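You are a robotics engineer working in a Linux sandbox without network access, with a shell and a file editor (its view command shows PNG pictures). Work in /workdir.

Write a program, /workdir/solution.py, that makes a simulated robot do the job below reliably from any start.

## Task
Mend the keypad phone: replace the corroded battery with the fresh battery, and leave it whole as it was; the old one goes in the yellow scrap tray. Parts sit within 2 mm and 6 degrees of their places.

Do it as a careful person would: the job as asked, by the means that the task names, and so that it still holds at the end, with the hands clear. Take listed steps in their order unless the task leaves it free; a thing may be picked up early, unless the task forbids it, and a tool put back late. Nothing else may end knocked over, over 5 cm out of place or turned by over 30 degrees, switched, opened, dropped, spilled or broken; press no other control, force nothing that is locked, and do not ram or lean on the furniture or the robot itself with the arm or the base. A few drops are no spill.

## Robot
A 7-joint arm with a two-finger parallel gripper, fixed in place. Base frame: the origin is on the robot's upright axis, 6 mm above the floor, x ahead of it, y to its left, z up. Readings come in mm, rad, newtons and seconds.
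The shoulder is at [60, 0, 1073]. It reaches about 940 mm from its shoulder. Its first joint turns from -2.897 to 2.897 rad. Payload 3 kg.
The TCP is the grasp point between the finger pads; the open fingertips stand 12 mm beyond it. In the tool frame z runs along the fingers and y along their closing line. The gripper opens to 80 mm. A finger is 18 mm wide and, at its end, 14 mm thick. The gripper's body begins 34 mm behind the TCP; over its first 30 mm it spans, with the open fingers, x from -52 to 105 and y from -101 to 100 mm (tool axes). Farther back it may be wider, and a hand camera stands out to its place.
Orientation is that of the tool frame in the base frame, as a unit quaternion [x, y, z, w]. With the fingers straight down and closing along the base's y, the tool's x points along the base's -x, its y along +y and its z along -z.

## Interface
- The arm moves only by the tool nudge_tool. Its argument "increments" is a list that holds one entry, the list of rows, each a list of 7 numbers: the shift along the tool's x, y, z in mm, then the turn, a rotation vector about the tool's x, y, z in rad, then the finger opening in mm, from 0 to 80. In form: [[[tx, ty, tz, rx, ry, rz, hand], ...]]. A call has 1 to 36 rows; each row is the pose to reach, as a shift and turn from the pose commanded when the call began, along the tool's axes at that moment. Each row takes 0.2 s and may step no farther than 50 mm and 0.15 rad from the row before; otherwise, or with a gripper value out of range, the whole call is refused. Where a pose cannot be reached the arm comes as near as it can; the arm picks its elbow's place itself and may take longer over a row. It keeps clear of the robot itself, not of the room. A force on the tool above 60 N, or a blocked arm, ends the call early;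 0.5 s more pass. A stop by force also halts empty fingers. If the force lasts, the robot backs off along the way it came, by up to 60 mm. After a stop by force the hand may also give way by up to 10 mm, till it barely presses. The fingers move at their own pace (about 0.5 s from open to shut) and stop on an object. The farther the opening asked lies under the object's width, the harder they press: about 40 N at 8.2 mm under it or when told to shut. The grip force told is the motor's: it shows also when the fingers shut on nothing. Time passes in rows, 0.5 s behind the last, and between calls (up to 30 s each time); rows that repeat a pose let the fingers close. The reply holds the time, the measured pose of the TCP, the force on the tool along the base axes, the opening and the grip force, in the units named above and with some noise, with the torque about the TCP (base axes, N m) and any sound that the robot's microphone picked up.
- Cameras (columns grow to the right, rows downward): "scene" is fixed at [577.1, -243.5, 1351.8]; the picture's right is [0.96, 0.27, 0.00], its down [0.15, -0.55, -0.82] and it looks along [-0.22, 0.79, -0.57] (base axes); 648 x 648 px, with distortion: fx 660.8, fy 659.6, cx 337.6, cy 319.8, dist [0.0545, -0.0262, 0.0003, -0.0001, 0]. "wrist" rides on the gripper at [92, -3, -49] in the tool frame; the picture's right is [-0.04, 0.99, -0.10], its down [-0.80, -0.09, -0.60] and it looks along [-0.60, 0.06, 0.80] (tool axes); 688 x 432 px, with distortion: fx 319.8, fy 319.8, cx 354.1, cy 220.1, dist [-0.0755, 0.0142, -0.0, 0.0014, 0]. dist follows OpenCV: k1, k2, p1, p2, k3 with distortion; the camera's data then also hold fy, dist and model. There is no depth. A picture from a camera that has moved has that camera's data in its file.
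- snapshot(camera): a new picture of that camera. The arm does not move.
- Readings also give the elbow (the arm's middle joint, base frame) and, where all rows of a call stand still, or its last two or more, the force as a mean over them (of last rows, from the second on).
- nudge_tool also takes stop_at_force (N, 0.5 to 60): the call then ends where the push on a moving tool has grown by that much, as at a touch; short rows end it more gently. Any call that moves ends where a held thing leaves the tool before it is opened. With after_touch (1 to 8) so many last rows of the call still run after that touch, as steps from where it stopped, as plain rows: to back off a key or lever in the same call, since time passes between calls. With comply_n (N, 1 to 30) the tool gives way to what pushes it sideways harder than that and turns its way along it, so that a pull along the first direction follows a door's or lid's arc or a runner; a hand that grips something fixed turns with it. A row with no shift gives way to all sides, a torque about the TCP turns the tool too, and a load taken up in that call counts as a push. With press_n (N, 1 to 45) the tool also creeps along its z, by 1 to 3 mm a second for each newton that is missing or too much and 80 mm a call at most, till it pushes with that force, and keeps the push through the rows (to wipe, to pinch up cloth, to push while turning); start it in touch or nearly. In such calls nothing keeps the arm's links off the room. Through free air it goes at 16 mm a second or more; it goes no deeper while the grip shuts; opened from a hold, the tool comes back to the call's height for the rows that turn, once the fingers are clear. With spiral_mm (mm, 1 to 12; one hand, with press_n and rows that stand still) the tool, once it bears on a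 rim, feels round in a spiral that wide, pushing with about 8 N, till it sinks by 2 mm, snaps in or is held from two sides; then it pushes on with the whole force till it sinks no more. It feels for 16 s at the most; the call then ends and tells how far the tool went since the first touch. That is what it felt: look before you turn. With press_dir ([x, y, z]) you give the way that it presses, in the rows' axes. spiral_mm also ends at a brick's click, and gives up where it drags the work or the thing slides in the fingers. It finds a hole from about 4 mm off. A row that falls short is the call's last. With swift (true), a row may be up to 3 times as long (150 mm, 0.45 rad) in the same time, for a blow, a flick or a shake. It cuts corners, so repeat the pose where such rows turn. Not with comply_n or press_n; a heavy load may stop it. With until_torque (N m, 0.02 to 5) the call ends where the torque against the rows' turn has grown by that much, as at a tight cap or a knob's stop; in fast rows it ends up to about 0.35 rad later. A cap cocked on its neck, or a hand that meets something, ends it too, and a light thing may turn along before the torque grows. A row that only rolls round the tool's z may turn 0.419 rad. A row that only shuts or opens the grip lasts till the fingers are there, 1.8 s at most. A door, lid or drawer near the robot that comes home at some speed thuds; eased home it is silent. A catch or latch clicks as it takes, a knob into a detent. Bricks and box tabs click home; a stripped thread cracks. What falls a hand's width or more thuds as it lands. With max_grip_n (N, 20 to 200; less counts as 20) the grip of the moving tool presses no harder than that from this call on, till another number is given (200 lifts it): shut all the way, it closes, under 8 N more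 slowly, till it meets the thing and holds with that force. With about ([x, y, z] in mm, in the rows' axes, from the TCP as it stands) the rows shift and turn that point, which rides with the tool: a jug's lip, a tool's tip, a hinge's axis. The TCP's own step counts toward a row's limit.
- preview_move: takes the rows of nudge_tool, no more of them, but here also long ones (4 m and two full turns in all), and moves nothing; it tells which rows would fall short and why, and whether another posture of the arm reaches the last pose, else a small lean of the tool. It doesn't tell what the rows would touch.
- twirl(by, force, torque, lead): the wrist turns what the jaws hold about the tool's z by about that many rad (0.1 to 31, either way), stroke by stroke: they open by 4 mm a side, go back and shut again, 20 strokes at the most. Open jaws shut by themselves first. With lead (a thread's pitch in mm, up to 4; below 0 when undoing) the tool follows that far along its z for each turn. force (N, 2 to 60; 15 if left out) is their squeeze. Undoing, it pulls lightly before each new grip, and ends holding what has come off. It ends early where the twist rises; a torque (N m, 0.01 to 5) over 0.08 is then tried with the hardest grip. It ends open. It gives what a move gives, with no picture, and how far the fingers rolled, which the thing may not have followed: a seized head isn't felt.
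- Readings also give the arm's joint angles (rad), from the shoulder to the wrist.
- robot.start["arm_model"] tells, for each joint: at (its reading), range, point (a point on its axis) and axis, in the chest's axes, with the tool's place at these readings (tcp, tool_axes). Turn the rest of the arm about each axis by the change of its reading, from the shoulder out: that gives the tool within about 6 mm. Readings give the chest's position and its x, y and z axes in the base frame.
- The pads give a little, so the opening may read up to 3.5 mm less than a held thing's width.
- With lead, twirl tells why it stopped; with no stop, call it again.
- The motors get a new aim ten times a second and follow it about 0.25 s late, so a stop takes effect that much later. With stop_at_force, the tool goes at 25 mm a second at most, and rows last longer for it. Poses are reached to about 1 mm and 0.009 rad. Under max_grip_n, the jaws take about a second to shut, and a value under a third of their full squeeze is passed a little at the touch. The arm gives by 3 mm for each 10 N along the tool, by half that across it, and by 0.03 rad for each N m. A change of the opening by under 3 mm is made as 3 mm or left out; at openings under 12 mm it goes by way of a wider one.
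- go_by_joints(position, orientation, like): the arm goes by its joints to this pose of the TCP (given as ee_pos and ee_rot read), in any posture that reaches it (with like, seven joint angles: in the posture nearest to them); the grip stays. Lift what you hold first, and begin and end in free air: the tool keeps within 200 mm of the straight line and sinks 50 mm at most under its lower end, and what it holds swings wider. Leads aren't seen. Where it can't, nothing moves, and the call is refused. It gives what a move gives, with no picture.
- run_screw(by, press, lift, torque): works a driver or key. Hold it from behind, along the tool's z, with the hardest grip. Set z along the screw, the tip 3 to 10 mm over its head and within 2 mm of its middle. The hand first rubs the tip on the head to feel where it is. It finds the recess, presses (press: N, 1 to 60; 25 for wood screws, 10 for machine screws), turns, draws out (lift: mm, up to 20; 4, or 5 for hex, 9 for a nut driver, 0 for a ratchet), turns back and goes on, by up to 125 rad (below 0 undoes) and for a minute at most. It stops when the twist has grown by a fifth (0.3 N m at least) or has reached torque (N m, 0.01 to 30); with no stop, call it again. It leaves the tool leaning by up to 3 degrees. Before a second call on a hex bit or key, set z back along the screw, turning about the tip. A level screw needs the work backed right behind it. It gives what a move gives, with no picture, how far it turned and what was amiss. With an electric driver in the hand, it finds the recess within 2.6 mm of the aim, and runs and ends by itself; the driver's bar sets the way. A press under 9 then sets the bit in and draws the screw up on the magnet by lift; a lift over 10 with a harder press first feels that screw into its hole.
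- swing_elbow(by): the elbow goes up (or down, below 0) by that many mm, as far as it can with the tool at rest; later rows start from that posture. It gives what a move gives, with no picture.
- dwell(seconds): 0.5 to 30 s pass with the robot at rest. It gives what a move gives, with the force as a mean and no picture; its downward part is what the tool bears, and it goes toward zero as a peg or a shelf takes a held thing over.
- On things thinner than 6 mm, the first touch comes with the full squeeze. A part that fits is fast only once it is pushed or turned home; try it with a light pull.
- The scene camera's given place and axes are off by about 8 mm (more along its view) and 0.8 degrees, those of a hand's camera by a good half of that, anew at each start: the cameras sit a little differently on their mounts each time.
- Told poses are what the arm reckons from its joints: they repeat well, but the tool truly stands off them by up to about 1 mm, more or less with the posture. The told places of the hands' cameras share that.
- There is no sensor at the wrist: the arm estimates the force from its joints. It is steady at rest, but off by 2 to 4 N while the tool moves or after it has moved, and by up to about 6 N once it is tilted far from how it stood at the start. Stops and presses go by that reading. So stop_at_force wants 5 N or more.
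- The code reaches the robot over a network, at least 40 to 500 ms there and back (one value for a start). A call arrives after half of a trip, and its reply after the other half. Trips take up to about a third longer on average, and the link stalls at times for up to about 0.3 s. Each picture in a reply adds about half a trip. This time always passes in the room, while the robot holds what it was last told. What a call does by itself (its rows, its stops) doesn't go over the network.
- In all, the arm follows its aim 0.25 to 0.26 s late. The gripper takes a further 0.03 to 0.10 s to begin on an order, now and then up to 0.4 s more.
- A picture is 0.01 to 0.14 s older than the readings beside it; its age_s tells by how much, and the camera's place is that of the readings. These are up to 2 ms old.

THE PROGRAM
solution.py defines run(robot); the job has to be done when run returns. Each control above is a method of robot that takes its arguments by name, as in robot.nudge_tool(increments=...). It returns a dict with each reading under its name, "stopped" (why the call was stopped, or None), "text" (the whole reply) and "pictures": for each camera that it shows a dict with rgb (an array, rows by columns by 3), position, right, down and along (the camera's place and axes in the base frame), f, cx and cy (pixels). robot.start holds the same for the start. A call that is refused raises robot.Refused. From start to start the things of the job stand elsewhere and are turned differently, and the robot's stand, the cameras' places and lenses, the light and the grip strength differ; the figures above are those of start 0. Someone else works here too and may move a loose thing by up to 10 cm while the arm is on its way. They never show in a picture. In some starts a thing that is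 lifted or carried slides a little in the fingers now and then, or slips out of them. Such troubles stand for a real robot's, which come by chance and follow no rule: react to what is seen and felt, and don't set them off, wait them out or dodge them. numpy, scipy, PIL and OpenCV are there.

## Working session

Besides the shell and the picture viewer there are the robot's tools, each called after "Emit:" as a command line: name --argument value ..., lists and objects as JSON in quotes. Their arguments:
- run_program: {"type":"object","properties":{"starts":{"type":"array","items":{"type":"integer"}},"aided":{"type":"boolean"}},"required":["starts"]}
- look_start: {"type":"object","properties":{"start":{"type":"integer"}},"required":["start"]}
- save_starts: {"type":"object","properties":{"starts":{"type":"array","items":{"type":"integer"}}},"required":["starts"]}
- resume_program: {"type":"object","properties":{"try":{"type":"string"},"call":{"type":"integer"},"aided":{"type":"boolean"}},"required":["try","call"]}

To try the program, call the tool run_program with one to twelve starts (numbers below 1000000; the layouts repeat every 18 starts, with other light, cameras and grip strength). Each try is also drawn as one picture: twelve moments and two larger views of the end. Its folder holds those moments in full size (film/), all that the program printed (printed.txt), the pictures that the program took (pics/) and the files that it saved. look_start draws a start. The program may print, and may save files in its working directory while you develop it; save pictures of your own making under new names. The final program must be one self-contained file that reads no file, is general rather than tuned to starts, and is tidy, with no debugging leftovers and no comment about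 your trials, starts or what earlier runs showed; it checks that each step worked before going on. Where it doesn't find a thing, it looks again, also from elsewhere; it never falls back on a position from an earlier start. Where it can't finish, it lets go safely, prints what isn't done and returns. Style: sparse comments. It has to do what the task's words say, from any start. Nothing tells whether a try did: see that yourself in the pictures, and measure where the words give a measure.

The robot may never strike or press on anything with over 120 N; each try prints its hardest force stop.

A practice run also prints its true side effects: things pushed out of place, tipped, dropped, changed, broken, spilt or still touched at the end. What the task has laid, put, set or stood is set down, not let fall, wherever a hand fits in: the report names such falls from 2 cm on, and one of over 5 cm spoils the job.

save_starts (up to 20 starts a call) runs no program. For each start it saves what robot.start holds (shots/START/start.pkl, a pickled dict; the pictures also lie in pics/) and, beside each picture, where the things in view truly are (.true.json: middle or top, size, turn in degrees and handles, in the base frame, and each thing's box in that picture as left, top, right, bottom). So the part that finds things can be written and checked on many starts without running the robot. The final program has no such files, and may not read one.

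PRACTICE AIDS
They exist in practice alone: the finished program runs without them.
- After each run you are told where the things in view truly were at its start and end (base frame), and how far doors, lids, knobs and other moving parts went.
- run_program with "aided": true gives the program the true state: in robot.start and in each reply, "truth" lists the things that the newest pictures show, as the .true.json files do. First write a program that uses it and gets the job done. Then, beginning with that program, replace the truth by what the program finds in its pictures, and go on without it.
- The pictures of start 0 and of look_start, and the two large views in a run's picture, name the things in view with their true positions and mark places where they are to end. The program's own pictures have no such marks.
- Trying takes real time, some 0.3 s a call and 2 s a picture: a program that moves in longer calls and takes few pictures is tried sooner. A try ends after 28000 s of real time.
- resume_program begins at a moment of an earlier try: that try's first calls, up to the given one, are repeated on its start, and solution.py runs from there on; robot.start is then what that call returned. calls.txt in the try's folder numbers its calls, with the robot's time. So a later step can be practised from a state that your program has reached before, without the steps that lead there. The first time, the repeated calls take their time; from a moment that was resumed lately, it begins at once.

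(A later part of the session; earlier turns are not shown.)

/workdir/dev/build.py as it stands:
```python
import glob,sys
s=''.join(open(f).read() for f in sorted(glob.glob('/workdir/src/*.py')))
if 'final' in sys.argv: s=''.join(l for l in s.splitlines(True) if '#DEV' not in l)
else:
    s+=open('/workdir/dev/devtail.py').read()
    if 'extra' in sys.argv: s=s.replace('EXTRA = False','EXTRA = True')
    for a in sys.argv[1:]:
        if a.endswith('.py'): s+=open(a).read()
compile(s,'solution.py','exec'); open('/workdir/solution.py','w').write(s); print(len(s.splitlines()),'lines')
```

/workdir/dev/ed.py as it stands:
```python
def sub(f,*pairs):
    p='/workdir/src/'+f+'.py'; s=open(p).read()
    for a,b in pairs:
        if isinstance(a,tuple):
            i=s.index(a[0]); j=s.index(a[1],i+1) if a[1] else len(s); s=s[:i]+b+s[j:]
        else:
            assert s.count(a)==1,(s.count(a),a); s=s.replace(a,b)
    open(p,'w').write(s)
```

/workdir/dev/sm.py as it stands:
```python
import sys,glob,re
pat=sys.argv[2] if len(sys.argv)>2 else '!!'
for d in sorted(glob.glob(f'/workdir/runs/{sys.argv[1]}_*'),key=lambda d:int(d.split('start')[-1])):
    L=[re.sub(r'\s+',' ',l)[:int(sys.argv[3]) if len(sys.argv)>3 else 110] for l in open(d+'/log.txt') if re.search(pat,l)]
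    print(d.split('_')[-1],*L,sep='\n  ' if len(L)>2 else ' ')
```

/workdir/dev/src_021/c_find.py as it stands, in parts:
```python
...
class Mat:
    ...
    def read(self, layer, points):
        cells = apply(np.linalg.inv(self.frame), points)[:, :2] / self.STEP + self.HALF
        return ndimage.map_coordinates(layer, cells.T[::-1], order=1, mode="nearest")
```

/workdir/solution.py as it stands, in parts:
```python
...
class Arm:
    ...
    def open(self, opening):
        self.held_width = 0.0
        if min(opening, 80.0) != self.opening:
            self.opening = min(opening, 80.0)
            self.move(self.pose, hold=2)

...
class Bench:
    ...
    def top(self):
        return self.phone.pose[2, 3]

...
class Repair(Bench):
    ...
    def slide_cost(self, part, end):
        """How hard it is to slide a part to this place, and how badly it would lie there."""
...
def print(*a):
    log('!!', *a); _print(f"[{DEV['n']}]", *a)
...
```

Emit:
run_program --starts '[1043,1044,1045,1046,1047,1048,1049,1050,1051,1052]' --aided true

```text
start 1043: the program ran to its end; ended at 497 s after 321 calls; force stops 0; side effects: none; picture: runs/053_start1043/film.png
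truly, at the start (base frame, mm): fresh battery middle [254.0, 744.0, 757.0], turned 133.0 degrees; red keypad phone middle [381.0, 610.0, 763.0], turned -40.0 degrees; battery cover middle [370.0, 619.0, 766.0], turned -40.0 degrees; scrap top [504.0, 475.0, 743.0], turned -45.0 degrees
truly, at the end (base frame, mm): red keypad phone middle [381.0, 610.0, 763.0], turned -40.0 degrees; battery cover middle [370.0, 619.0, 766.0], turned -40.0 degrees; corroded battery middle [508.0, 472.0, 746.0], turned -50.0 degrees; scrap top [504.0, 475.0, 743.0], turned -45.0 degrees; yellow scrap tray middle [504.0, 475.0, 752.0], turned -45.0 degrees; battery rest middle [250.0, 746.0, 747.0], turned -53.0 degrees; leaflet middle [566.0, 745.0, 872.0], turned -25.0 degrees
[104] Trouble: the part slipped out of the fingers.
[172] Trouble: the part slipped out of the fingers.
[187] Trouble: the cover lay awkwardly and had to be slid aside.
[207] Trouble: the part slipped out of the fingers.
[249] Trouble: the part slipped out of the fingers.
[264] Trouble: the cover lay awkwardly and had to be slid aside.
[321] The phone is mended.
calls 321 pics 72 cpu 21

start 1044: the program ran to its end; ended at 588 s after 378 calls; force stops 2, the hardest at 60 N; side effects: none; picture: runs/053_start1044/film.png
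truly, at the start (base frame, mm): fresh battery middle [299.0, 505.0, 753.0], turned -53.0 degrees; red keypad phone middle [436.0, 491.0, 758.0], turned -52.0 degrees; battery cover middle [427.0, 502.0, 762.0], turned -52.0 degrees; scrap top [570.0, 325.0, 738.0], turned -47.0 degrees; yellow scrap tray middle [570.0, 325.0, 747.0], turned -47.0 degrees; eye cup middle [557.0, 110.0, 744.0], turned -101.0 degrees; battery rest middle [300.0, 500.0, 742.0], turned -54.0 degrees; leaflet middle [662.0, 529.0, 867.0], turned -48.0 degrees; optical head middle [724.0, 149.0, 805.0], turned -93.0 degrees
truly, at the end (base frame, mm): red keypad phone middle [436.0, 491.0, 758.0], turned -52.0 degrees; battery cover middle [427.0, 502.0, 762.0], turned -52.0 degrees; corroded battery middle [572.0, 324.0, 741.0], turned -50.0 degrees; scrap top [570.0, 325.0, 738.0], turned -47.0 degrees; battery rest middle [292.0, 495.0, 742.0], turned -55.0 degrees; leaflet middle [662.0, 529.0, 867.0], turned -48.0 degrees; yellow scrap tray middle [570.0, 325.0, 747.0], turned -47.0 degrees
[35] Trouble: the part slipped out of the fingers.
[64] Trouble: the part slipped out of the fingers.
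[127] Trouble: the arm was stopped: stopped in row 3: the force on the tool passed its limit at 60 N (the readings are from after the stop); the commanded pose is now the measured one.
[141] Trouble: the arm was stopped: stopped in row 1: the force on the tool passed its limit at 60 N (the readings are from after the stop); the commanded pose is now the measured one.
[156] Trouble: the cover lay awkwardly and had to be slid aside.
[176] Trouble: the part slipped out of the fingers.
[190] Trouble: the cover lay awkwardly and had to be slid aside.
[204] Trouble: the cover lay awkwardly and had to be slid aside.
[218] Trouble: the cover lay awkwardly and had to be slid aside.
[232] Trouble: the cover lay awkwardly and had to be slid aside.
[246] Trouble: the cover lay awkwardly and had to be slid aside.
[260] Trouble: the cover lay awkwardly and had to be slid aside.
[274] Trouble: the cover lay awkwardly and had to be slid aside.
[288] Trouble: the cover lay awkwardly and had to be slid aside.
[303] Trouble: the cover lay awkwardly and had to be slid aside.
[378] The phone is mended.
calls 378 pics 88 cpu 46

start 1045: the program ran to its end; ended at 335 s after 214 calls; force stops 0; side effects: none; picture: runs/053_start1045/film.png
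truly, at the start (base frame, mm): fresh battery middle [201.0, 851.0, 754.0], turned -42.0 degrees; red keypad phone middle [277.0, 631.0, 762.0], turned -39.0 degrees; battery cover middle [265.0, 641.0, 766.0], turned -39.0 degrees; scrap top [443.0, 489.0, 741.0], turned -37.0 degrees; yellow scrap tray middle [443.0, 489.0, 749.0], turned -37.0 degrees; battery rest middle [199.0, 849.0, 744.0], turned -29.0 degrees
truly, at the end (base frame, mm): red keypad phone middle [277.0, 631.0, 762.0], turned -39.0 degrees; battery cover middle [265.0, 641.0, 766.0], turned -39.0 degrees; corroded battery middle [442.0, 491.0, 743.0], turned -40.0 degrees; scrap top [443.0, 489.0, 741.0], turned -37.0 degrees; yellow scrap tray middle [443.0, 489.0, 749.0], turned -37.0 degrees; battery rest middle [199.0, 849.0, 744.0], turned -29.0 degrees; leaflet middle [488.0, 848.0, 869.0], turned -35.0 degrees; eye cup middle [499.0, 317.0, 745.0], turned -52.0 degrees
[214] The phone is mended.
calls 214 pics 50 cpu 12

start 1046: the program ran to its end; ended at 441 s after 316 calls; force stops 0; side effects: none; picture: runs/053_start1046/film.png
truly, at the start (base frame, mm): fresh battery middle [839.0, -310.0, 754.0], turned 157.0 degrees; red keypad phone middle [696.0, -407.0, 760.0], turned -141.0 degrees; battery cover middle [707.0, -398.0, 764.0], turned -141.0 degrees; scrap top [527.0, -501.0, 740.0], turned -152.0 degrees; eye cup middle [319.0, -612.0, 745.0], turned 168.0 degrees; stop collar middle [163.0, -674.0, 743.0], turned -108.0 degrees; eye cup middle [243.0, -690.0, 745.0], turned -119.0 degrees; optical head middle [367.0, -739.0, 807.0], turned 174.0 degrees; yellow scrap tray middle [527.0, -501.0, 748.0], turned -152.0 degrees
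truly, at the end (base frame, mm): red keypad phone middle [696.0, -407.0, 760.0], turned -141.0 degrees; battery cover middle [707.0, -398.0, 764.0], turned -140.0 degrees; corroded battery middle [522.0, -502.0, 742.0], turned -120.0 degrees; scrap top [525.0, -502.0, 740.0], turned -151.0 degrees; battery rest middle [837.0, -309.0, 744.0], turned -170.0 degrees; yellow scrap tray middle [525.0, -502.0, 748.0], turned -151.0 degrees; leaflet middle [746.0, -653.0, 869.0], turned -140.0 degrees
[68] Trouble: the part slipped out of the fingers.
[96] Trouble: the part slipped out of the fingers.
[110] Trouble: a finger finds no room beside the corroded battery.
[125] Trouble: a finger finds no room beside the corroded battery.
[141] Trouble: the corroded battery lay awkwardly and had to be slid aside.
[196] Trouble: the part slipped out of the fingers.
[316] The phone is mended.
calls 316 pics 76 cpu 27

start 1047: the program ran to its end; ended at 400 s after 235 calls; force stops 0; side effects: none; picture: runs/053_start1047/film.png
truly, at the start (base frame, mm): fresh battery middle [53.0, 694.0, 763.0], turned 100.0 degrees; red keypad phone middle [216.0, 635.0, 770.0], turned -44.0 degrees; battery cover middle [207.0, 644.0, 773.0], turned -44.0 degrees; scrap top [347.0, 461.0, 750.0], turned -57.0 degrees; yellow scrap tray middle [347.0, 461.0, 759.0], turned -57.0 degrees; battery rest middle [50.0, 699.0, 753.0], turned -83.0 degrees; leaflet middle [296.0, 795.0, 879.0], turned -39.0 degrees
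truly, at the end (base frame, mm): red keypad phone middle [216.0, 635.0, 770.0], turned -44.0 degrees; battery cover middle [207.0, 644.0, 773.0], turned -44.0 degrees; corroded battery middle [353.0, 434.0, 753.0], turned -30.0 degrees; scrap top [347.0, 461.0, 750.0], turned -57.0 degrees; battery rest middle [50.0, 699.0, 753.0], turned -83.0 degrees; leaflet middle [296.0, 795.0, 879.0], turned -39.0 degrees; yellow scrap tray middle [347.0, 461.0, 759.0], turned -57.0 degrees
[108] Trouble: the part slipped out of the fingers.
[128] Trouble: the part slipped out of the fingers.
[235] The phone is mended.
calls 235 pics 58 cpu 19

start 1048: the program ran to its end; ended at 252 s after 198 calls; force stops 0; side effects: none; picture: runs/053_start1048/film.png
truly, at the start (base frame, mm): fresh battery middle [182.0, 770.0, 751.0], turned -47.0 degrees; red keypad phone middle [330.0, 639.0, 758.0], turned -43.0 degrees; battery cover middle [320.0, 649.0, 761.0], turned -43.0 degrees; scrap top [446.0, 493.0, 737.0], turned -38.0 degrees
truly, at the end (base frame, mm): red keypad phone middle [330.0, 639.0, 758.0], turned -43.0 degrees; battery cover middle [320.0, 649.0, 761.0], turned -43.0 degrees; corroded battery middle [431.0, 511.0, 740.0], turned -41.0 degrees; scrap top [446.0, 493.0, 737.0], turned -38.0 degrees; yellow scrap tray middle [446.0, 493.0, 745.0], turned -38.0 degrees; battery rest middle [184.0, 765.0, 741.0], turned -40.0 degrees; leaflet middle [478.0, 844.0, 866.0], turned -27.0 degrees; eye cup middle [554.0, 282.0, 742.0], turned -40.0 degrees
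[36] Trouble: the part slipped out of the fingers.
[64] Trouble: the part slipped out of the fingers.
[134] Trouble: the cover lay awkwardly and had to be slid aside.
[198] The phone is mended.
calls 198 pics 48 cpu 13

start 1049: the program ran to its end; ended at 419 s after 338 calls; force stops 0; side effects: none; picture: runs/053_start1049/film.png
truly, at the start (base frame, mm): fresh battery middle [393.0, 574.0, 760.0], turned -22.0 degrees; red keypad phone middle [275.0, 702.0, 767.0], turned -41.0 degrees; battery cover middle [264.0, 711.0, 770.0], turned -41.0 degrees; scrap top [55.0, 772.0, 747.0], turned -67.0 degrees; battery rest middle [397.0, 577.0, 750.0], turned -26.0 degrees
truly, at the end (base frame, mm): red keypad phone middle [275.0, 702.0, 767.0], turned -41.0 degrees; battery cover middle [264.0, 711.0, 770.0], turned -41.0 degrees; corroded battery middle [52.0, 772.0, 749.0], turned -40.0 degrees; scrap top [55.0, 773.0, 747.0], turned -67.0 degrees; battery rest middle [397.0, 577.0, 750.0], turned -26.0 degrees; yellow scrap tray middle [55.0, 773.0, 755.0], turned -67.0 degrees; leaflet middle [503.0, 821.0, 875.0], turned -54.0 degrees
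[35] Trouble: the part slipped out of the fingers.
[49] Trouble: the cover lay awkwardly and had to be slid aside.
[63] Trouble: the cover lay awkwardly and had to be slid aside.
[139] Trouble: the part slipped out of the fingers.
[338] The phone is mended.
calls 338 pics 70 cpu 21

start 1050: the program ran to its end; ended at 390 s after 294 calls; force stops 0; side effects: none; picture: runs/053_start1050/film.png
truly, at the start (base frame, mm): fresh battery middle [38.0, 675.0, 750.0], turned -24.0 degrees; red keypad phone middle [276.0, 645.0, 757.0], turned -42.0 degrees; battery cover middle [265.0, 654.0, 761.0], turned -42.0 degrees; scrap top [421.0, 485.0, 737.0], turned -54.0 degrees; battery rest middle [39.0, 680.0, 740.0], turned -40.0 degrees; yellow scrap tray middle [421.0, 485.0, 746.0], turned -54.0 degrees
truly, at the end (base frame, mm): red keypad phone middle [276.0, 645.0, 757.0], turned -42.0 degrees; battery cover middle [265.0, 654.0, 761.0], turned -41.0 degrees; corroded battery middle [419.0, 485.0, 740.0], turned -50.0 degrees; scrap top [421.0, 485.0, 737.0], turned -54.0 degrees; yellow scrap tray middle [421.0, 485.0, 746.0], turned -54.0 degrees; battery rest middle [39.0, 680.0, 740.0], turned -40.0 degrees; leaflet middle [517.0, 840.0, 866.0], turned -37.0 degrees
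[41] Trouble: the part slipped out of the fingers.
[66] Trouble: the part slipped out of the fingers.
[80] Trouble: the cover lay awkwardly and had to be slid aside.
[108] Trouble: the part slipped out of the fingers.
[124] Trouble: the part slipped out of the fingers.
[294] The phone is mended.
calls 294 pics 70 cpu 18

start 1051: the program ran to its end; ended at 338 s after 254 calls; force stops 0; side effects: none; picture: runs/053_start1051/film.png
truly, at the start (base frame, mm): fresh battery middle [599.0, 395.0, 763.0], turned 115.0 degrees; red keypad phone middle [470.0, 558.0, 772.0], turned -51.0 degrees; battery cover middle [460.0, 570.0, 776.0], turned -51.0 degrees; scrap top [305.0, 671.0, 750.0], turned 131.0 degrees; eye cup middle [664.0, 180.0, 755.0], turned -30.0 degrees
truly, at the end (base frame, mm): red keypad phone middle [470.0, 558.0, 772.0], turned -51.0 degrees; battery cover middle [460.0, 570.0, 776.0], turned -51.0 degrees; corroded battery middle [306.0, 672.0, 753.0], turned -50.0 degrees; scrap top [305.0, 671.0, 750.0], turned 131.0 degrees; yellow scrap tray middle [305.0, 671.0, 759.0], turned 131.0 degrees; battery rest middle [605.0, 387.0, 753.0], turned 112.0 degrees; leaflet middle [721.0, 621.0, 879.0], turned -52.0 degrees
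[64] Trouble: the part slipped out of the fingers.
[123] Trouble: the part slipped out of the fingers.
[254] The phone is mended.
calls 254 pics 60 cpu 19

start 1052: the program ran to its end; ended at 286 s after 220 calls; force stops 0; side effects: none; picture: runs/053_start1052/film.png
truly, at the start (base frame, mm): fresh battery middle [454.0, 589.0, 761.0], turned 145.0 degrees; red keypad phone middle [285.0, 712.0, 768.0], turned -38.0 degrees; battery cover middle [274.0, 721.0, 771.0], turned -38.0 degrees; scrap top [96.0, 742.0, 748.0], turned -14.0 degrees; eye cup middle [506.0, 363.0, 753.0], turned -74.0 degrees; stop collar middle [669.0, 242.0, 751.0], turned -45.0 degrees; eye cup middle [673.0, 334.0, 753.0], turned 5.0 degrees; optical head middle [724.0, 442.0, 809.0], turned -81.0 degrees
truly, at the end (base frame, mm): red keypad phone middle [285.0, 712.0, 768.0], turned -38.0 degrees; battery cover middle [274.0, 721.0, 771.0], turned -38.0 degrees; corroded battery middle [123.0, 749.0, 750.0], turned -15.0 degrees; scrap top [95.0, 742.0, 748.0], turned -14.0 degrees; yellow scrap tray middle [95.0, 742.0, 757.0], turned -14.0 degrees; leaflet middle [462.0, 865.0, 876.0], turned -49.0 degrees; battery rest middle [455.0, 584.0, 751.0], turned -50.0 degrees
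[66] Trouble: the part slipped out of the fingers.
[88] Trouble: the part slipped out of the fingers.
[220] The phone is mended.
calls 220 pics 54 cpu 16
```

```bash
cd /workdir/dev; python3 sm.py 053 'slide|touch|turn over' 160 | head -50
```

```text
start1043
  [180/p42] slide cover 0.9 top [ 20. -34.64 0. ] [-0. 0. 12. 2.22 -2.22 -0. ] 6.5 
  [185/p42] touch [-0.46 1.22 -0.24] [-0.6 -0.9 6.4] None 
  [257/p57] slide cover 0.9 top [ -0. -40. 0.] [-0. 0. 12. 0. -3.14 -0. ] 6.6 
  [262/p57] touch [ 0.92 0.16 -0.15] [1.3 0.9 3.8] None 
start1044
  [123/p33] slide cover 0.77 top [ -0. -25. 0.] [-0. -0. 12. 0. 3.14 0. ] 6.79 
  [135/p36] slide cover 9.77 top [ -0. -25. 0.] [ 0. 0. 12. 0. 3.14 0. ] 6.88 
  [140/p36] touch [17.52 15.5 -0.19] [-1.3 2.5 4.4] stopped in row 2: the force on the tool changed by as much as was asked; the commanded pose now lies on the ro
  [149/p39] slide cover 18.77 top [ -0. -25. 0.] [ 0. 0. 12. 0. -3.14 -0. ] 6.91 
  [154/p39] touch [-0.23 0.54 -0.22] [0.6 2.5 6.2] None 
  [184/p46] slide cover 6.19 3.14 [-125. 0. 0.] [58.34 -5.54 2.34 3.14 -0. 0. ] 10.46 
  [188/p46] touch [ 38.76 -50.92 0.33] [ 2.2 -0.3 -0.1] stopped in row 18: the force on the tool changed by as much as was asked; the commanded pose now lies on t
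  [198/p49] slide cover 8.55 0.0 [34.3 -6.95 0. ] [-57.9 3.77 1.63 3.13 -0.31 0. ] 7.0 
  [202/p49] touch [ 0.36 -0.31 0.19] [0.3 1.6 2.4] None 
  [212/p52] slide cover 6.35 0.0 [122.51 -24.83 0. ] [-57.87 3.77 4.33 3.13 -0.31 0. ] 10.46 
  [216/p52] touch [-40.27 74.49 0.33] [-0.9 3. -1.2] stopped in row 13: the force on the tool changed by as much as was asked; the commanded pose now lies on the 
  [226/p55] slide cover 6.67 0.0 [34.3 -6.95 0. ] [-62.79 4.77 3.41 1.99 -2.43 -0. ] 10.46 
  [230/p55] touch [-12.95 23.82 -0.17] [-1.3 1.6 0.8] stopped in row 5: the force on the tool changed by as much as was asked; the commanded pose now lies on the 
  [240/p58] slide cover 13.53 3.14 [-125. -0. 0.] [58.29 -5.48 3.49 3.14 0. 0. ] 10.46 
  [244/p58] touch [ 34.3 -42.3 0.43] [ 0.7 -1.1 0.7] stopped in row 21: the force on the tool changed by as much as was asked; the commanded pose now lies on the 
  [254/p61] slide cover 15.63 4.71 [ 6.99 -34.3 0. ] [-3.81 38.66 21.02 1.99 2.43 0. ] 26.19 
  [258/p61] touch [-0.43 0.28 -0.2 ] [1. 0.3 1.1] None 
  [268/p64] slide cover 6.23 0.0 [137.21 -27.81 0. ] [-57.91 9.43 8.51 3.13 -0.31 0. ] 10.46 
  [272/p64] touch [-36.73 94.65 0.73] [ 0. -1.1 0.9] stopped in row 12: the force on the tool changed by as much as was asked; the commanded pose now lies on the 
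  [282/p67] slide cover 1.24 0.0 [ 93.11 -18.87 0. ] [-57.87 3.77 9.18 3.13 -0.31 0. ] 10.46 
  [286/p67] touch [-0.01 -0.06 -0.47] [-0.8 3.2 0. ] None 
  [296/p70] slide cover 0.92 top [ 28.28 -28.28 0. ] [ 0. 0. 12. 2.22 -2.22 -0. ] 6.81 
  [301/p70] touch [-0.84 0.61 -0.11] [-1.1 2.6 3.9] None 
start1045
start1046 [135/p38] slide corroded battery 5.7 1.57 [10.61 48.86 0. ] [ -9.95 -33.83 11.05 -2.31 -1.86 -0.29] 7.0  [139/p38] touch [-0.32 0.08 -0.09] [-1. 0.4 -0.5] None 
start1047
start1048 [127/p33] slide cover 0.92 top [ -0. -40. 0.] [-0. 0. 12. 0. 3.14 0. ] 7.13  [132/p33] touch [-0.18 0.38 -0.75] [1.4 2.7 5.1] None 
start1049
  [43/p13] slide cover 1.52 0.0 [122.51 -24.83 0. ] [-57.79 3.77 4.79 3.13 -0.31 0. ] 10.44 
  [47/p13] touch [-52.82 95.09 0.54] [-1.1 1.6 1.1] stopped in row 7: the force on the tool changed by as much as was asked; the commanded pose now lies on the ro
  [57/p16] slide cover 2.0 0.0 [122.51 -24.83 0. ] [-57.79 3.77 4.76 3.13 -0.31 0. ] 10.44 
  [61/p16] touch [-0.73 -0.02 0.04] [-1.3 0.8 1.6] None 
start1050 [74/p21] slide cover 1.01 4.71 [ 0.1 -110. 0. ] [-0.04 41.9 3.87 2.22 2.22 0. ] 10.43  [78/p21] touch [-0.19 0.17 -0.47] [ 2.1 -0.5 0. ] None 
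start1051
start1052 [102/p26] touch [0.47 0.57 0.25] [ 0.9 0.6 -0.4] None 
```

```bash
cd /workdir/runs; grep -E '^\[(12[4-9]|13[6-9]|14[0-2]|15[0-6])\]' 053_start1044/moves.txt | cut -c1-260; echo; grep -E '^\[(18[1-7]|25[89]|26[0-4])\]' 053_start1043/moves.txt | cut -c1-220;  grep -E 'located cover|grasp cover|DROP' 053_start1044/log.txt | cut -c1-160
```

```text
[124] t158.6 n24 [10.696, -9.118, 17.629, 0.0, 0.0, 3.139, 80.0] {} -> [372.1, 435.4, 785.9] F [-1.2, 1.1, 0.2] w 80.0 g 0.0  
[125] t161.7 n3 [0.0, 0.0, 0.0, 0.0, 0.0, -0.0, 0.0] {} -> [372.1, 435.6, 785.9] F [0.34, 1.43, 0.57] w 0.0 g 0.1  
[126] t165.9 n18 [0.315, 0.393, 32.408, -0.003, -0.007, 0.002, 0.0] {'stop_at_force': 8} -> [372.0, 436.6, 753.6] F [-0.7, 1.2, 1.4] w 0.0 g 0.1  
[127] t166.9 n3 [-0.249, -0.315, 2.606, 0.001, 0.002, 0.0, 0.0] {} -> [372.0, 437.0, 753.6] F [-2.6, 0.2, 1.9] w 0.0 g 0.1  stopped in row 3: the force on the tool passed its limit at 60 N (the readings are from after the stop); the commanded pose is now the m
[128] t168.7 n6 [-0.084, -0.033, -32.008, -0.0, 0.0, 0.0, 0.0] {} -> [371.7, 436.6, 785.6] F [-1.4, 0.3, -1.1] w 0.0 g 0.0  
[129] t170.3 n5 [-14.688, 11.813, -62.779, 0.001, 0.352, 0.0, 0.0] {} -> [391.0, 434.0, 848.6] F [-1.86, 1.31, 0.03] w 0.0 g 0.1  
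[136] t187.9 n24 [9.297, -8.386, 17.437, 0.001, 0.003, 3.136, 80.0] {} -> [371.7, 436.4, 786.0] F [-0.9, 2.9, 2.3] w 79.5 g 0.1  
[137] t190.9 n3 [-0.0, 0.0, 0.0, 0.0, -0.0, -0.0, 0.0] {} -> [371.8, 436.4, 786.1] F [-0.77, 2.9, 2.34] w 1.0 g 0.1  
[138] t195.1 n18 [-0.174, 0.399, 32.511, -0.003, -0.003, 0.001, 0.0] {'stop_at_force': 8} -> [371.9, 436.7, 753.7] F [-1.2, 2.1, -0.5] w 1.0 g 0.0  
[139] t196.3 n3 [-0.224, 0.011, 2.613, -0.0, 0.004, 0.002, 0.0] {} -> [372.1, 437.1, 753.5] F [-2.9, 1.2, 3.6] w 1.0 g 0.3  
[140] t197.3 n8 [0.06, -25.0, 0.005, -0.0, -0.0, -0.0, 0.0] {'stop_at_force': 14.0} -> [371.1, 435.2, 753.4] F [-1.3, 2.5, 4.4] w 1.0 g 0.6  stopped in row 2: the force on the tool changed by as much as was asked; the commanded pose now lies on the row's line,
[141] t198.1 n1 [0.002, 4.009, -4.993, -0.0, -0.0, 0.0, 0.0] {} -> [370.9, 435.0, 753.5] F [-0.6, 2.6, 1.6] w 1.0 g 0.1  stopped in row 1: the force on the tool passed its limit at 60 N (the readings are from after the stop); the commanded pose is now the meas
[142] t199.9 n6 [0.026, 0.059, -32.103, -0.0, -0.0, 0.0, 0.0] {} -> [370.9, 435.4, 786.3] F [-0.5, 1.2, 0.2] w 1.0 g 0.2  
[150] t219.3 n24 [10.105, -9.577, 17.876, 0.001, 0.01, -3.142, 80.0] {} -> [372.4, 436.9, 785.3] F [1.5, -0.8, 0.8] w 79.8 g 0.0  
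[151] t222.5 n3 [0.0, 0.0, 0.0, -0.0, -0.0, -0.0, 0.0] {} -> [372.4, 436.8, 785.3] F [1.51, -0.83, 0.92] w 0.0 g 0.0  
[152] t226.5 n17 [-0.054, -0.299, 31.68, 0.003, -0.003, 0.0, 0.0] {'stop_at_force': 8} -> [372.3, 436.7, 753.9] F [0.4, 0.0, 0.1] w 0.0 g 0.2  
[153] t227.7 n3 [0.052, -0.075, 2.781, 0.003, -0.003, 0.0, 0.0] {} -> [372.2, 437.1, 753.4] F [0.3, 2.1, 5.6] w 0.0 g 0.6  
[154] t229.8 n8 [0.002, -25.0, 0.031, 0.0, 0.0, 0.0, 0.0] {'stop_at_force': 14.0} -> [353.5, 420.4, 753.4] F [0.6, 2.5, 6.2] w 0.0 g 0.7  
[155] t230.6 n1 [-0.032, 4.003, -4.998, -0.0, 0.0, -0.0, 0.0] {} -> [356.1, 422.1, 755.3] F [-0.7, 1.0, -0.9] w 0.0 g 0.1  
[156] t232.0 n4 [-0.24, -0.093, -30.383, 0.0, -0.0, -0.0, 0.0] {} -> [356.5, 422.0, 786.5] F [-1.5, 1.4, -0.5] w 0.0 g 0.1  

[181] t271.5 n13 [-0.468, -7.439, 17.71, -0.002, 0.004, 1.574, 80.0] {} -> [320.0, 566.9, 789.4] F [0.2, -1.7, -0.3] w 79.9 g 0.0  
[182] t275.2 n3 [-0.0, -0.0, 0.0, 0.0, 0.0, 0.0, 0.0] {} -> [320.1, 566.9, 789.5] F [0.17, -1.8, -0.26] w 0.9 g 0.1  
[183] t279.3 n17 [-0.412, 0.084, 30.958, 0.001, -0.002, -0.004, 0.0] {'stop_at_force': 8} -> [320.8, 566.7, 759.0] F [0.6, -1.5, 0.6] w 0.9 g 0.0  
[184] t280.8 n4 [-0.012, 0.744, 2.959, 0.001, -0.002, -0.004, 0.0] {} -> [320.8, 568.0, 758.3] F [1.1, 1.3, 5.4] w 0.9 g 0.1  
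[185] t283.9 n12 [34.729, -19.845, -0.321, 0.0, -0.0, 0.0, 0.0] {'stop_at_force': 14.0} -> [309.9, 529.7, 758.3] F [-0.6, -0.9, 6.4] w 0.9 g 0.0  
[186] t284.8 n1 [-3.504, 1.982, -4.979, 0.0, -0.0, 0.0, 0.0] {} -> [310.7, 532.0, 760.2] F [0.0, -1.8, -0.6] w 0.9 g 0.1  
[187] t286.3 n4 [-0.163, -0.069, -29.5, 0.0, 0.0, 0.0, 0.0] {} -> [310.7, 532.8, 790.4] F [1.2, 0.0, -0.2] w 0.9 g 0.1  
[258] t401.8 n24 [-1.303, -7.471, 18.069, -0.007, -0.002, 3.138, 80.0] {} -> [301.4, 579.8, 789.2] F [0.3, -0.4, -0.5] w 79.7 g 0.0  
[259] t405.7 n3 [-0.0, 0.0, 0.0, 0.0, 0.0, -0.0, 0.0] {} -> [302.3, 579.8, 789.4] F [0.95, 0.21, -0.05] w 0.0 g 0.0  
[260] t409.8 n17 [-0.215, -0.253, 30.753, -0.002, -0.001, 0.0, 0.0] {'stop_at_force': 8} -> [301.8, 579.3, 758.4] F [-0.7, -0.4, 0.3] w 0.0 g 0.0  
[261] t411.1 n3 [-0.366, 0.339, 2.256, 0.005, 0.003, 0.0, 0.0] {} -> [302.2, 579.7, 758.2] F [-1.3, -1.3, 3.4] w 0.0 g 0.0  
[262] t414.1 n11 [-0.073, -40.0, 0.097, 0.0, -0.0, 0.0, 0.0] {'stop_at_force': 14.0} -> [284.2, 544.4, 758.5] F [1.3, 0.9, 3.8] w 0.0 g 0.6  
[263] t415.0 n1 [0.009, 3.998, -5.002, -0.0, -0.0, 0.0, 0.0] {} -> [285.9, 548.2, 761.2] F [0.4, -1.1, -0.3] w 0.0 g 0.0  
[264] t416.5 n4 [0.027, -0.125, -28.488, 0.0, -0.0, -0.0, 0.0] {} -> [285.3, 547.5, 789.9] F [0.4, -0.8, -1.5] w 0.0 g 0.2  
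[19/p8] grasp cover [180.   0.] 0.0 173.44 28.34
[34/p10] DROPPED 4
[43/p13] located cover [372.  436.3 741.3 -47.6   0. ] ('truth', [1.0, 0.3, 0.3], -48.0, 0) 
[63/p17] DROPPED 9
[123/p33] located cover [371.9 436.2 741.5 -47.7   0. ] ('truth', [0.9, 0.2, 0.5], -48.0, 0) 
[123/p33] grasp cover [180.   0.] 20.01 223.81 16.72
[135/p36] located cover [372.1 436.5 741.6 -47.7   0. ] ('truth', [1.1, -0.5, 0.6], -48.0, 0) 
[135/p36] grasp cover [180.   0.] 20.01 223.84 16.81
[149/p39] located cover [372.2 436.7 741.6 -47.6   0. ] ('truth', [1.2, -0.3, 0.6], -48.0, 0) 
[149/p39] grasp cover [180.   0.] 20.01 223.79 16.85
[164/p42] located cover [357.5 424.3 741.7 -47.7   0. ] ('truth', [0.5, 0.3, 0.7], -48.0, 0) 
[164/p42] grasp cover [180.   0.] 0.0 224.82 16.88
[175/p43] DROPPED 4
[184/p46] located cover [389.7 477.2 754.8 -52.4  22.7] ('truth', [1.7, 0.2, -8.2], -54.0, 30) 
[184/p46] grasp cover [180.   0.] 20.0 248.35 9.67
[198/p49] located cover [357.8 515.5 752.1 -51.7  29.3] ('truth', [-1.2, -1.5, -10.9], -52.0, 29) 
[198/p49] grasp cover [180.   0.] 20.32 261.67 -4.48
[212/p52] located cover [375.9 494.1 752.8 -50.7  26.5] ('truth', [-0.1, -0.9, -10.2], -52.0, 29) 
[212/p52] grasp cover [180.  15.] 1.08 251.64 -5.4
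[226/p55] located cover [396.2 469.5 753.8 -51.8  24.2] ('truth', [0.2, -0.5, -9.2], -52.0, 29) 
[226/p55] grasp cover [180.   0.] 20.0 244.88 6.34
[240/p58] located cover [396.2 469.5 753.7 -51.8  24.1] ('truth', [0.2, -0.5, -9.3], -52.0, 29) 
[240/p58] grasp cover [180.   0.] 20.0 243.48 6.91
[254/p61] located cover [357.6 515.7 751.9 -51.8  29.4] ('truth', [-0.4, -1.3, -11.1], -52.0, 29) 
[254/p61] grasp cover [180.   0.] 20.33 261.56 -4.89
[268/p64] located cover [352.7 508.3 748.7 -57.2  19.5] ('truth', [-0.3, -0.7, -7.3], -57.0, 19) 
[268/p64] grasp cover [180.   0.] 20.0 251.73 10.49
[282/p67] located cover [367.8 478.9 748.  -65.4  12.3] ('truth', [-0.2, -0.1, -6.0], -65.0, 12) 
[282/p67] grasp cover [180.   0.] 20.0 255.11 21.26
[296/p70] located cover [377.5 431.7 741.5 -75.    0. ] ('truth', [0.5, -0.3, 0.5], -75.0, 0) 
[296/p70] grasp cover [180.   0.] 20.01 252.9 16.74
[311/p73] located cover [356.4 399.2 741.5 -75.5   0. ] ('truth', [0.4, 0.2, 0.5], -76.0, 0) 
[311/p73] grasp cover [180.   0.] 0.01 270.64 16.7
[349/p79] located cover [427.8 502.2 766.9 -52.5   0. ] ('truth', [0.8, 0.2, 0.9], -52.0, 0) 
[368/p82] located cover [428.1 501.9 765.5 -52.5   0. ] ('truth', [1.1, -0.1, 0.5], -52.0, 0) 
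```

```bash
cd /workdir/dev; python3 - <<'E'
from ed import sub
sub('f_job',
('cost = 0.5 + self.slide_cost(part, moved','cost = 6 + self.slide_cost(part, moved'),
('"""Likewise, ways to draw a part that lies flat along by its top."""','"""Likewise, ways to draw a flat part along by its top, for when no side is free."""'),
)
E
python3 build.py final; cd ..; awk 'length>105{print FILENAME": "FNR": "length": "$0}' solution.py; python3 -m pyflakes solution.py 2>&1 | head; python3 - <<'E'
import ast,re,builtins,collections
s=open('/workdir/solution.py').read(); t=ast.parse(s)
words=collections.Counter(re.findall(r'\w+',s))
defs=set()
for n in ast.walk(t):
    if isinstance(n,(ast.FunctionDef,ast.ClassDef)): defs.add(n.name)
    if isinstance(n,ast.Name) and isinstance(n.ctx,ast.Store): defs.add(n.id)
    if isinstance(n,ast.Attribute) and isinstance(n.ctx,ast.Store): defs.add(n.attr)
    if isinstance(n,ast.arg): defs.add(n.arg)
    if isinstance(n,ast.alias): defs.add(n.asname or n.name)
    if isinstance(n,ast.ExceptHandler) and n.name: defs.add(n.name)
print('once',[d for d in defs if words[d]<2])
print('undefined',{n.id for n in ast.walk(t) if isinstance(n,ast.Name) and n.id not in defs and not hasattr(builtins,n.id)})
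for f in ast.walk(t):
    if isinstance(f,ast.FunctionDef):
        st={n.id for n in ast.walk(f) if isinstance(n,ast.Name) and isinstance(n.ctx,ast.Store)}|{a.arg for a in f.args.args}
        ld={n.id for n in ast.walk(f) if isinstance(n,ast.Name) and isinstance(n.ctx,ast.Load)}
        if st-ld-{'_'}: print(f.name,st-ld-{'_'})
E
grep -n -i -E 'start [0-9]|trial|earlier|debug|log\(|dev' solution.py; grep -n -B3 -A2 '^# ---' solution.py | cat -A | cut -c1-60 | head -50
```

```text
1615 lines
solution.py: 986: 106:                          for pose in search(part.face, view, [self.table + 18], self.scale, self.allowed)]
solution.py: 1148: 106:         """The tool's pose for a grasp; on a part that lies aslant the lower finger is raised a little."""
solution.py: 1156: 110:             return self.strain(self.seat(part) @ self.hand_for(part, BY_THE_SIDES, pitch)) + 1.25 * abs(pitch)
solution.py: 1174: 106:         return [turn for turn in (BY_THE_SIDES, 0.0, np.pi / 2, -np.pi / 2) if self.span(part, turn) < 66]
solution.py: 1185: 108:                 return total + (0 if for_turning(part, turn, pitch) else 3 + abs(pitch) + abs(np.sin(turn)))
solution.py: 1231: 107:         regrasp = min(self.strain(end @ self.hand_for(part, turn, 0.0)) for turn in self.grasp_turns(part))
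solution.py: 1232: 106:         return distance / 100 + blocked / 3 + perched / 10 + 4 * crowded + 1.5 * cramped + min(regrasp, 4)
solution.py: 1386: 109:         return apart(pose, self.arm.pose) / 400 + 2 * sum(apart(pose, spot) < 50 for spot in self.used_spots)
solution.py: 1542: 114:             return self.strain(pose @ hand) + abs(turn) / 3 + apart(pose, self.tray.pose) / 15 + 8 * tilt_of(pose)
solution.py: 1546: 107:                     for x, turn, lean in product((0, -15, 15), np.arange(12) * np.pi / 6, (0, -0.3, 0.3))),
python3.13: No module named pyflakes
once []
undefined set()
top_edges {'eye'}
unload {'self'}
369:    r, g, b = np.moveaxis(np.log(rgb + 12), -1, 0)
374:    steps = cv2.morphologyEx(soften(np.log(rgb + 20), 0.7), cv2.MORPH_GRADIENT, np.ones((3, 3)))
423:    shade = np.log(patch.mean(-1) + 12)
430:    shade = np.log(patch[..., 0] + 12).mean(1)
1235:        """The cost of sliding a part again that earlier slides have left where it is."""
110-$
111-$
112-$
113:# ------------------------------------------------------
114-$
115-class View:$
--$
341-    return Fit(pose @ offset(state), scale + state[6], v
342-$
343-$
344:# ------------------------------------------------------
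345-$
346-def soften(image, sigma):$
--$
594-        return np.abs(apply(np.linalg.inv(self.pose), po
595-$
596-$
597:# ------------------------------------------------------
598-$
599-def pointing_down(heading, pitch):$
--$
782-        return view$
783-$
784-$
785:# ------------------------------------------------------
786-$
787-TALL_THINGS = 160.0$
--$
1096-            raise Trouble(f"the {part.name} is nowhere 
1097-$
1098-$
1099:# -----------------------------------------------------
1100-$
1101-BY_THE_SIDES = np.pi$
```

```bash
cd /workdir; awk 'length>100 && length<=105{print FNR": "length": "$0}' solution.py
```

```text
357: 105:     return np.clip(((np.minimum(r, g) - b) / (g + b + 12) - 0.15) / 0.12, 0, 1) * (g - b > 0.5 * (r - b))
576: 103:         bare = ndimage.median_filter(np.any([matlike(rgb) & valid for rgb, valid in plans], axis=0), 3)
672: 101:         count = int(max(np.linalg.norm(shift) / step, (abs(turn) + np.linalg.norm(lean)) / 0.14)) + 1
689: 105:             if self.held_width and (self.width < self.held_width - 8 or "left the tool" in str(stopped)):
809: 104:         self.phone = Part("phone", PHONE, [Face(phone_edges, red, sketch(PHONE, (38, 45, -4, 4, 0.0)))])
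884: 102:                 stops = [stop for stop, end in zip(stops, (start, goal)) if tip_height(end) < low - 7]
888: 104:             if all(self.clearance(pose) > needed and self.arm.spare_reach(pose) > -2 for pose in poses):
930: 101:         """Pictures from the hand's present height: where the scene camera points, then all round."""
934: 101:         stands = [(np.arctan2(start[1], start[0]) + turn, 520) for turn in (0, -0.7, -1.4, 0.7, 1.4)]
946: 103:             poses = [] if seen is None else search(self.phone.face, view, [seen[2]], 1.0, self.allowed)
989: 104:         self.fixtures = [(self.mat.frame @ level([x * self.scale, 0, 0]), np.multiply(size, self.scale))
1001: 105:         """Faces and poses at which a picture may show a part, lying flat or foreshortened by leaning."""
1003: 105:             for pose in search(face, view, self.table + np.array([8, 21, 34]), self.scale, self.allowed):
1006: 101:             for pose in search(face, view, [self.table + 16], self.scale, self.allowed, squeeze)[:1]:
1065: 101:         """The pose or its look-alike that is turned end for end, whichever the picture bears out."""
1083: 105:                 views.append(self.masked(part, self.look(pose[:3, 3], yaw_of(pose) + np.pi, pitch, 135)))
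1089: 104:         hollow = face is SHELL and max(grille_darkness(view, pose, self.scale) for view in views) < 0.08
1121: 101:     return min((plan for plan in plans if plan[0] < AWKWARD), key=lambda plan: plan[0], default=None)
1151: 102:         return moved(pose @ offset([0, 0, 0, roll, 0, 0]), abs(roll) * self.span(part, turn) / 2 * UP)
1187: 104:             onward = self.strain(self.seat(part) @ self.hand_for(part, turn, pitch)) if to_seat else 0.0
1188: 103:             return total + 2.5 * abs(pitch) + (min(onward, regrip) if turn == BY_THE_SIDES else regrip)
1197: 105:         result = fit(head_edges, [view], self.phone.pose, self.scale, slack, reaches=(12, 8, 5, 3, 2, 2))
1210: 102:             return fit(self.held.face.edges, [view], guess, self.scale, [4, 0.6, 2, 0.01, 0.05, 0.02])
1214: 102:             others = [attempt(*start) for start in product((0, -4, 4, -9, 9), (0, 3), (0, -0.2, 0.2))]
1236: 104:         return sum(6 + 3 * (side == tried) for pose, tried in self.slides if apart(pose, part.pose) < 3)
1294: 102:         """Nudge a part that is propped on the tray's rim down into the tray; tells whether it did."""
1328: 101:             seen = fit(part.face.edges, [view], part.pose, self.scale, [1, 1, 0.3, 0.01, 0.01, 0.02])
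1496: 102:         if self.pushed_home is part and self.near_seat(part, 1.5, 0.05) and tilt_of(part.pose) < 0.05:
1544: 102:         pose = min((at_height(self.tray.pose @ level([x, 0, 0], turn) @ offset([0, 0, 0, 0, lean, 0]),
1615: 105:     print("Not done: " + ", ".join(name for _, name in steps) + "." if steps else "The phone is mended.")
```

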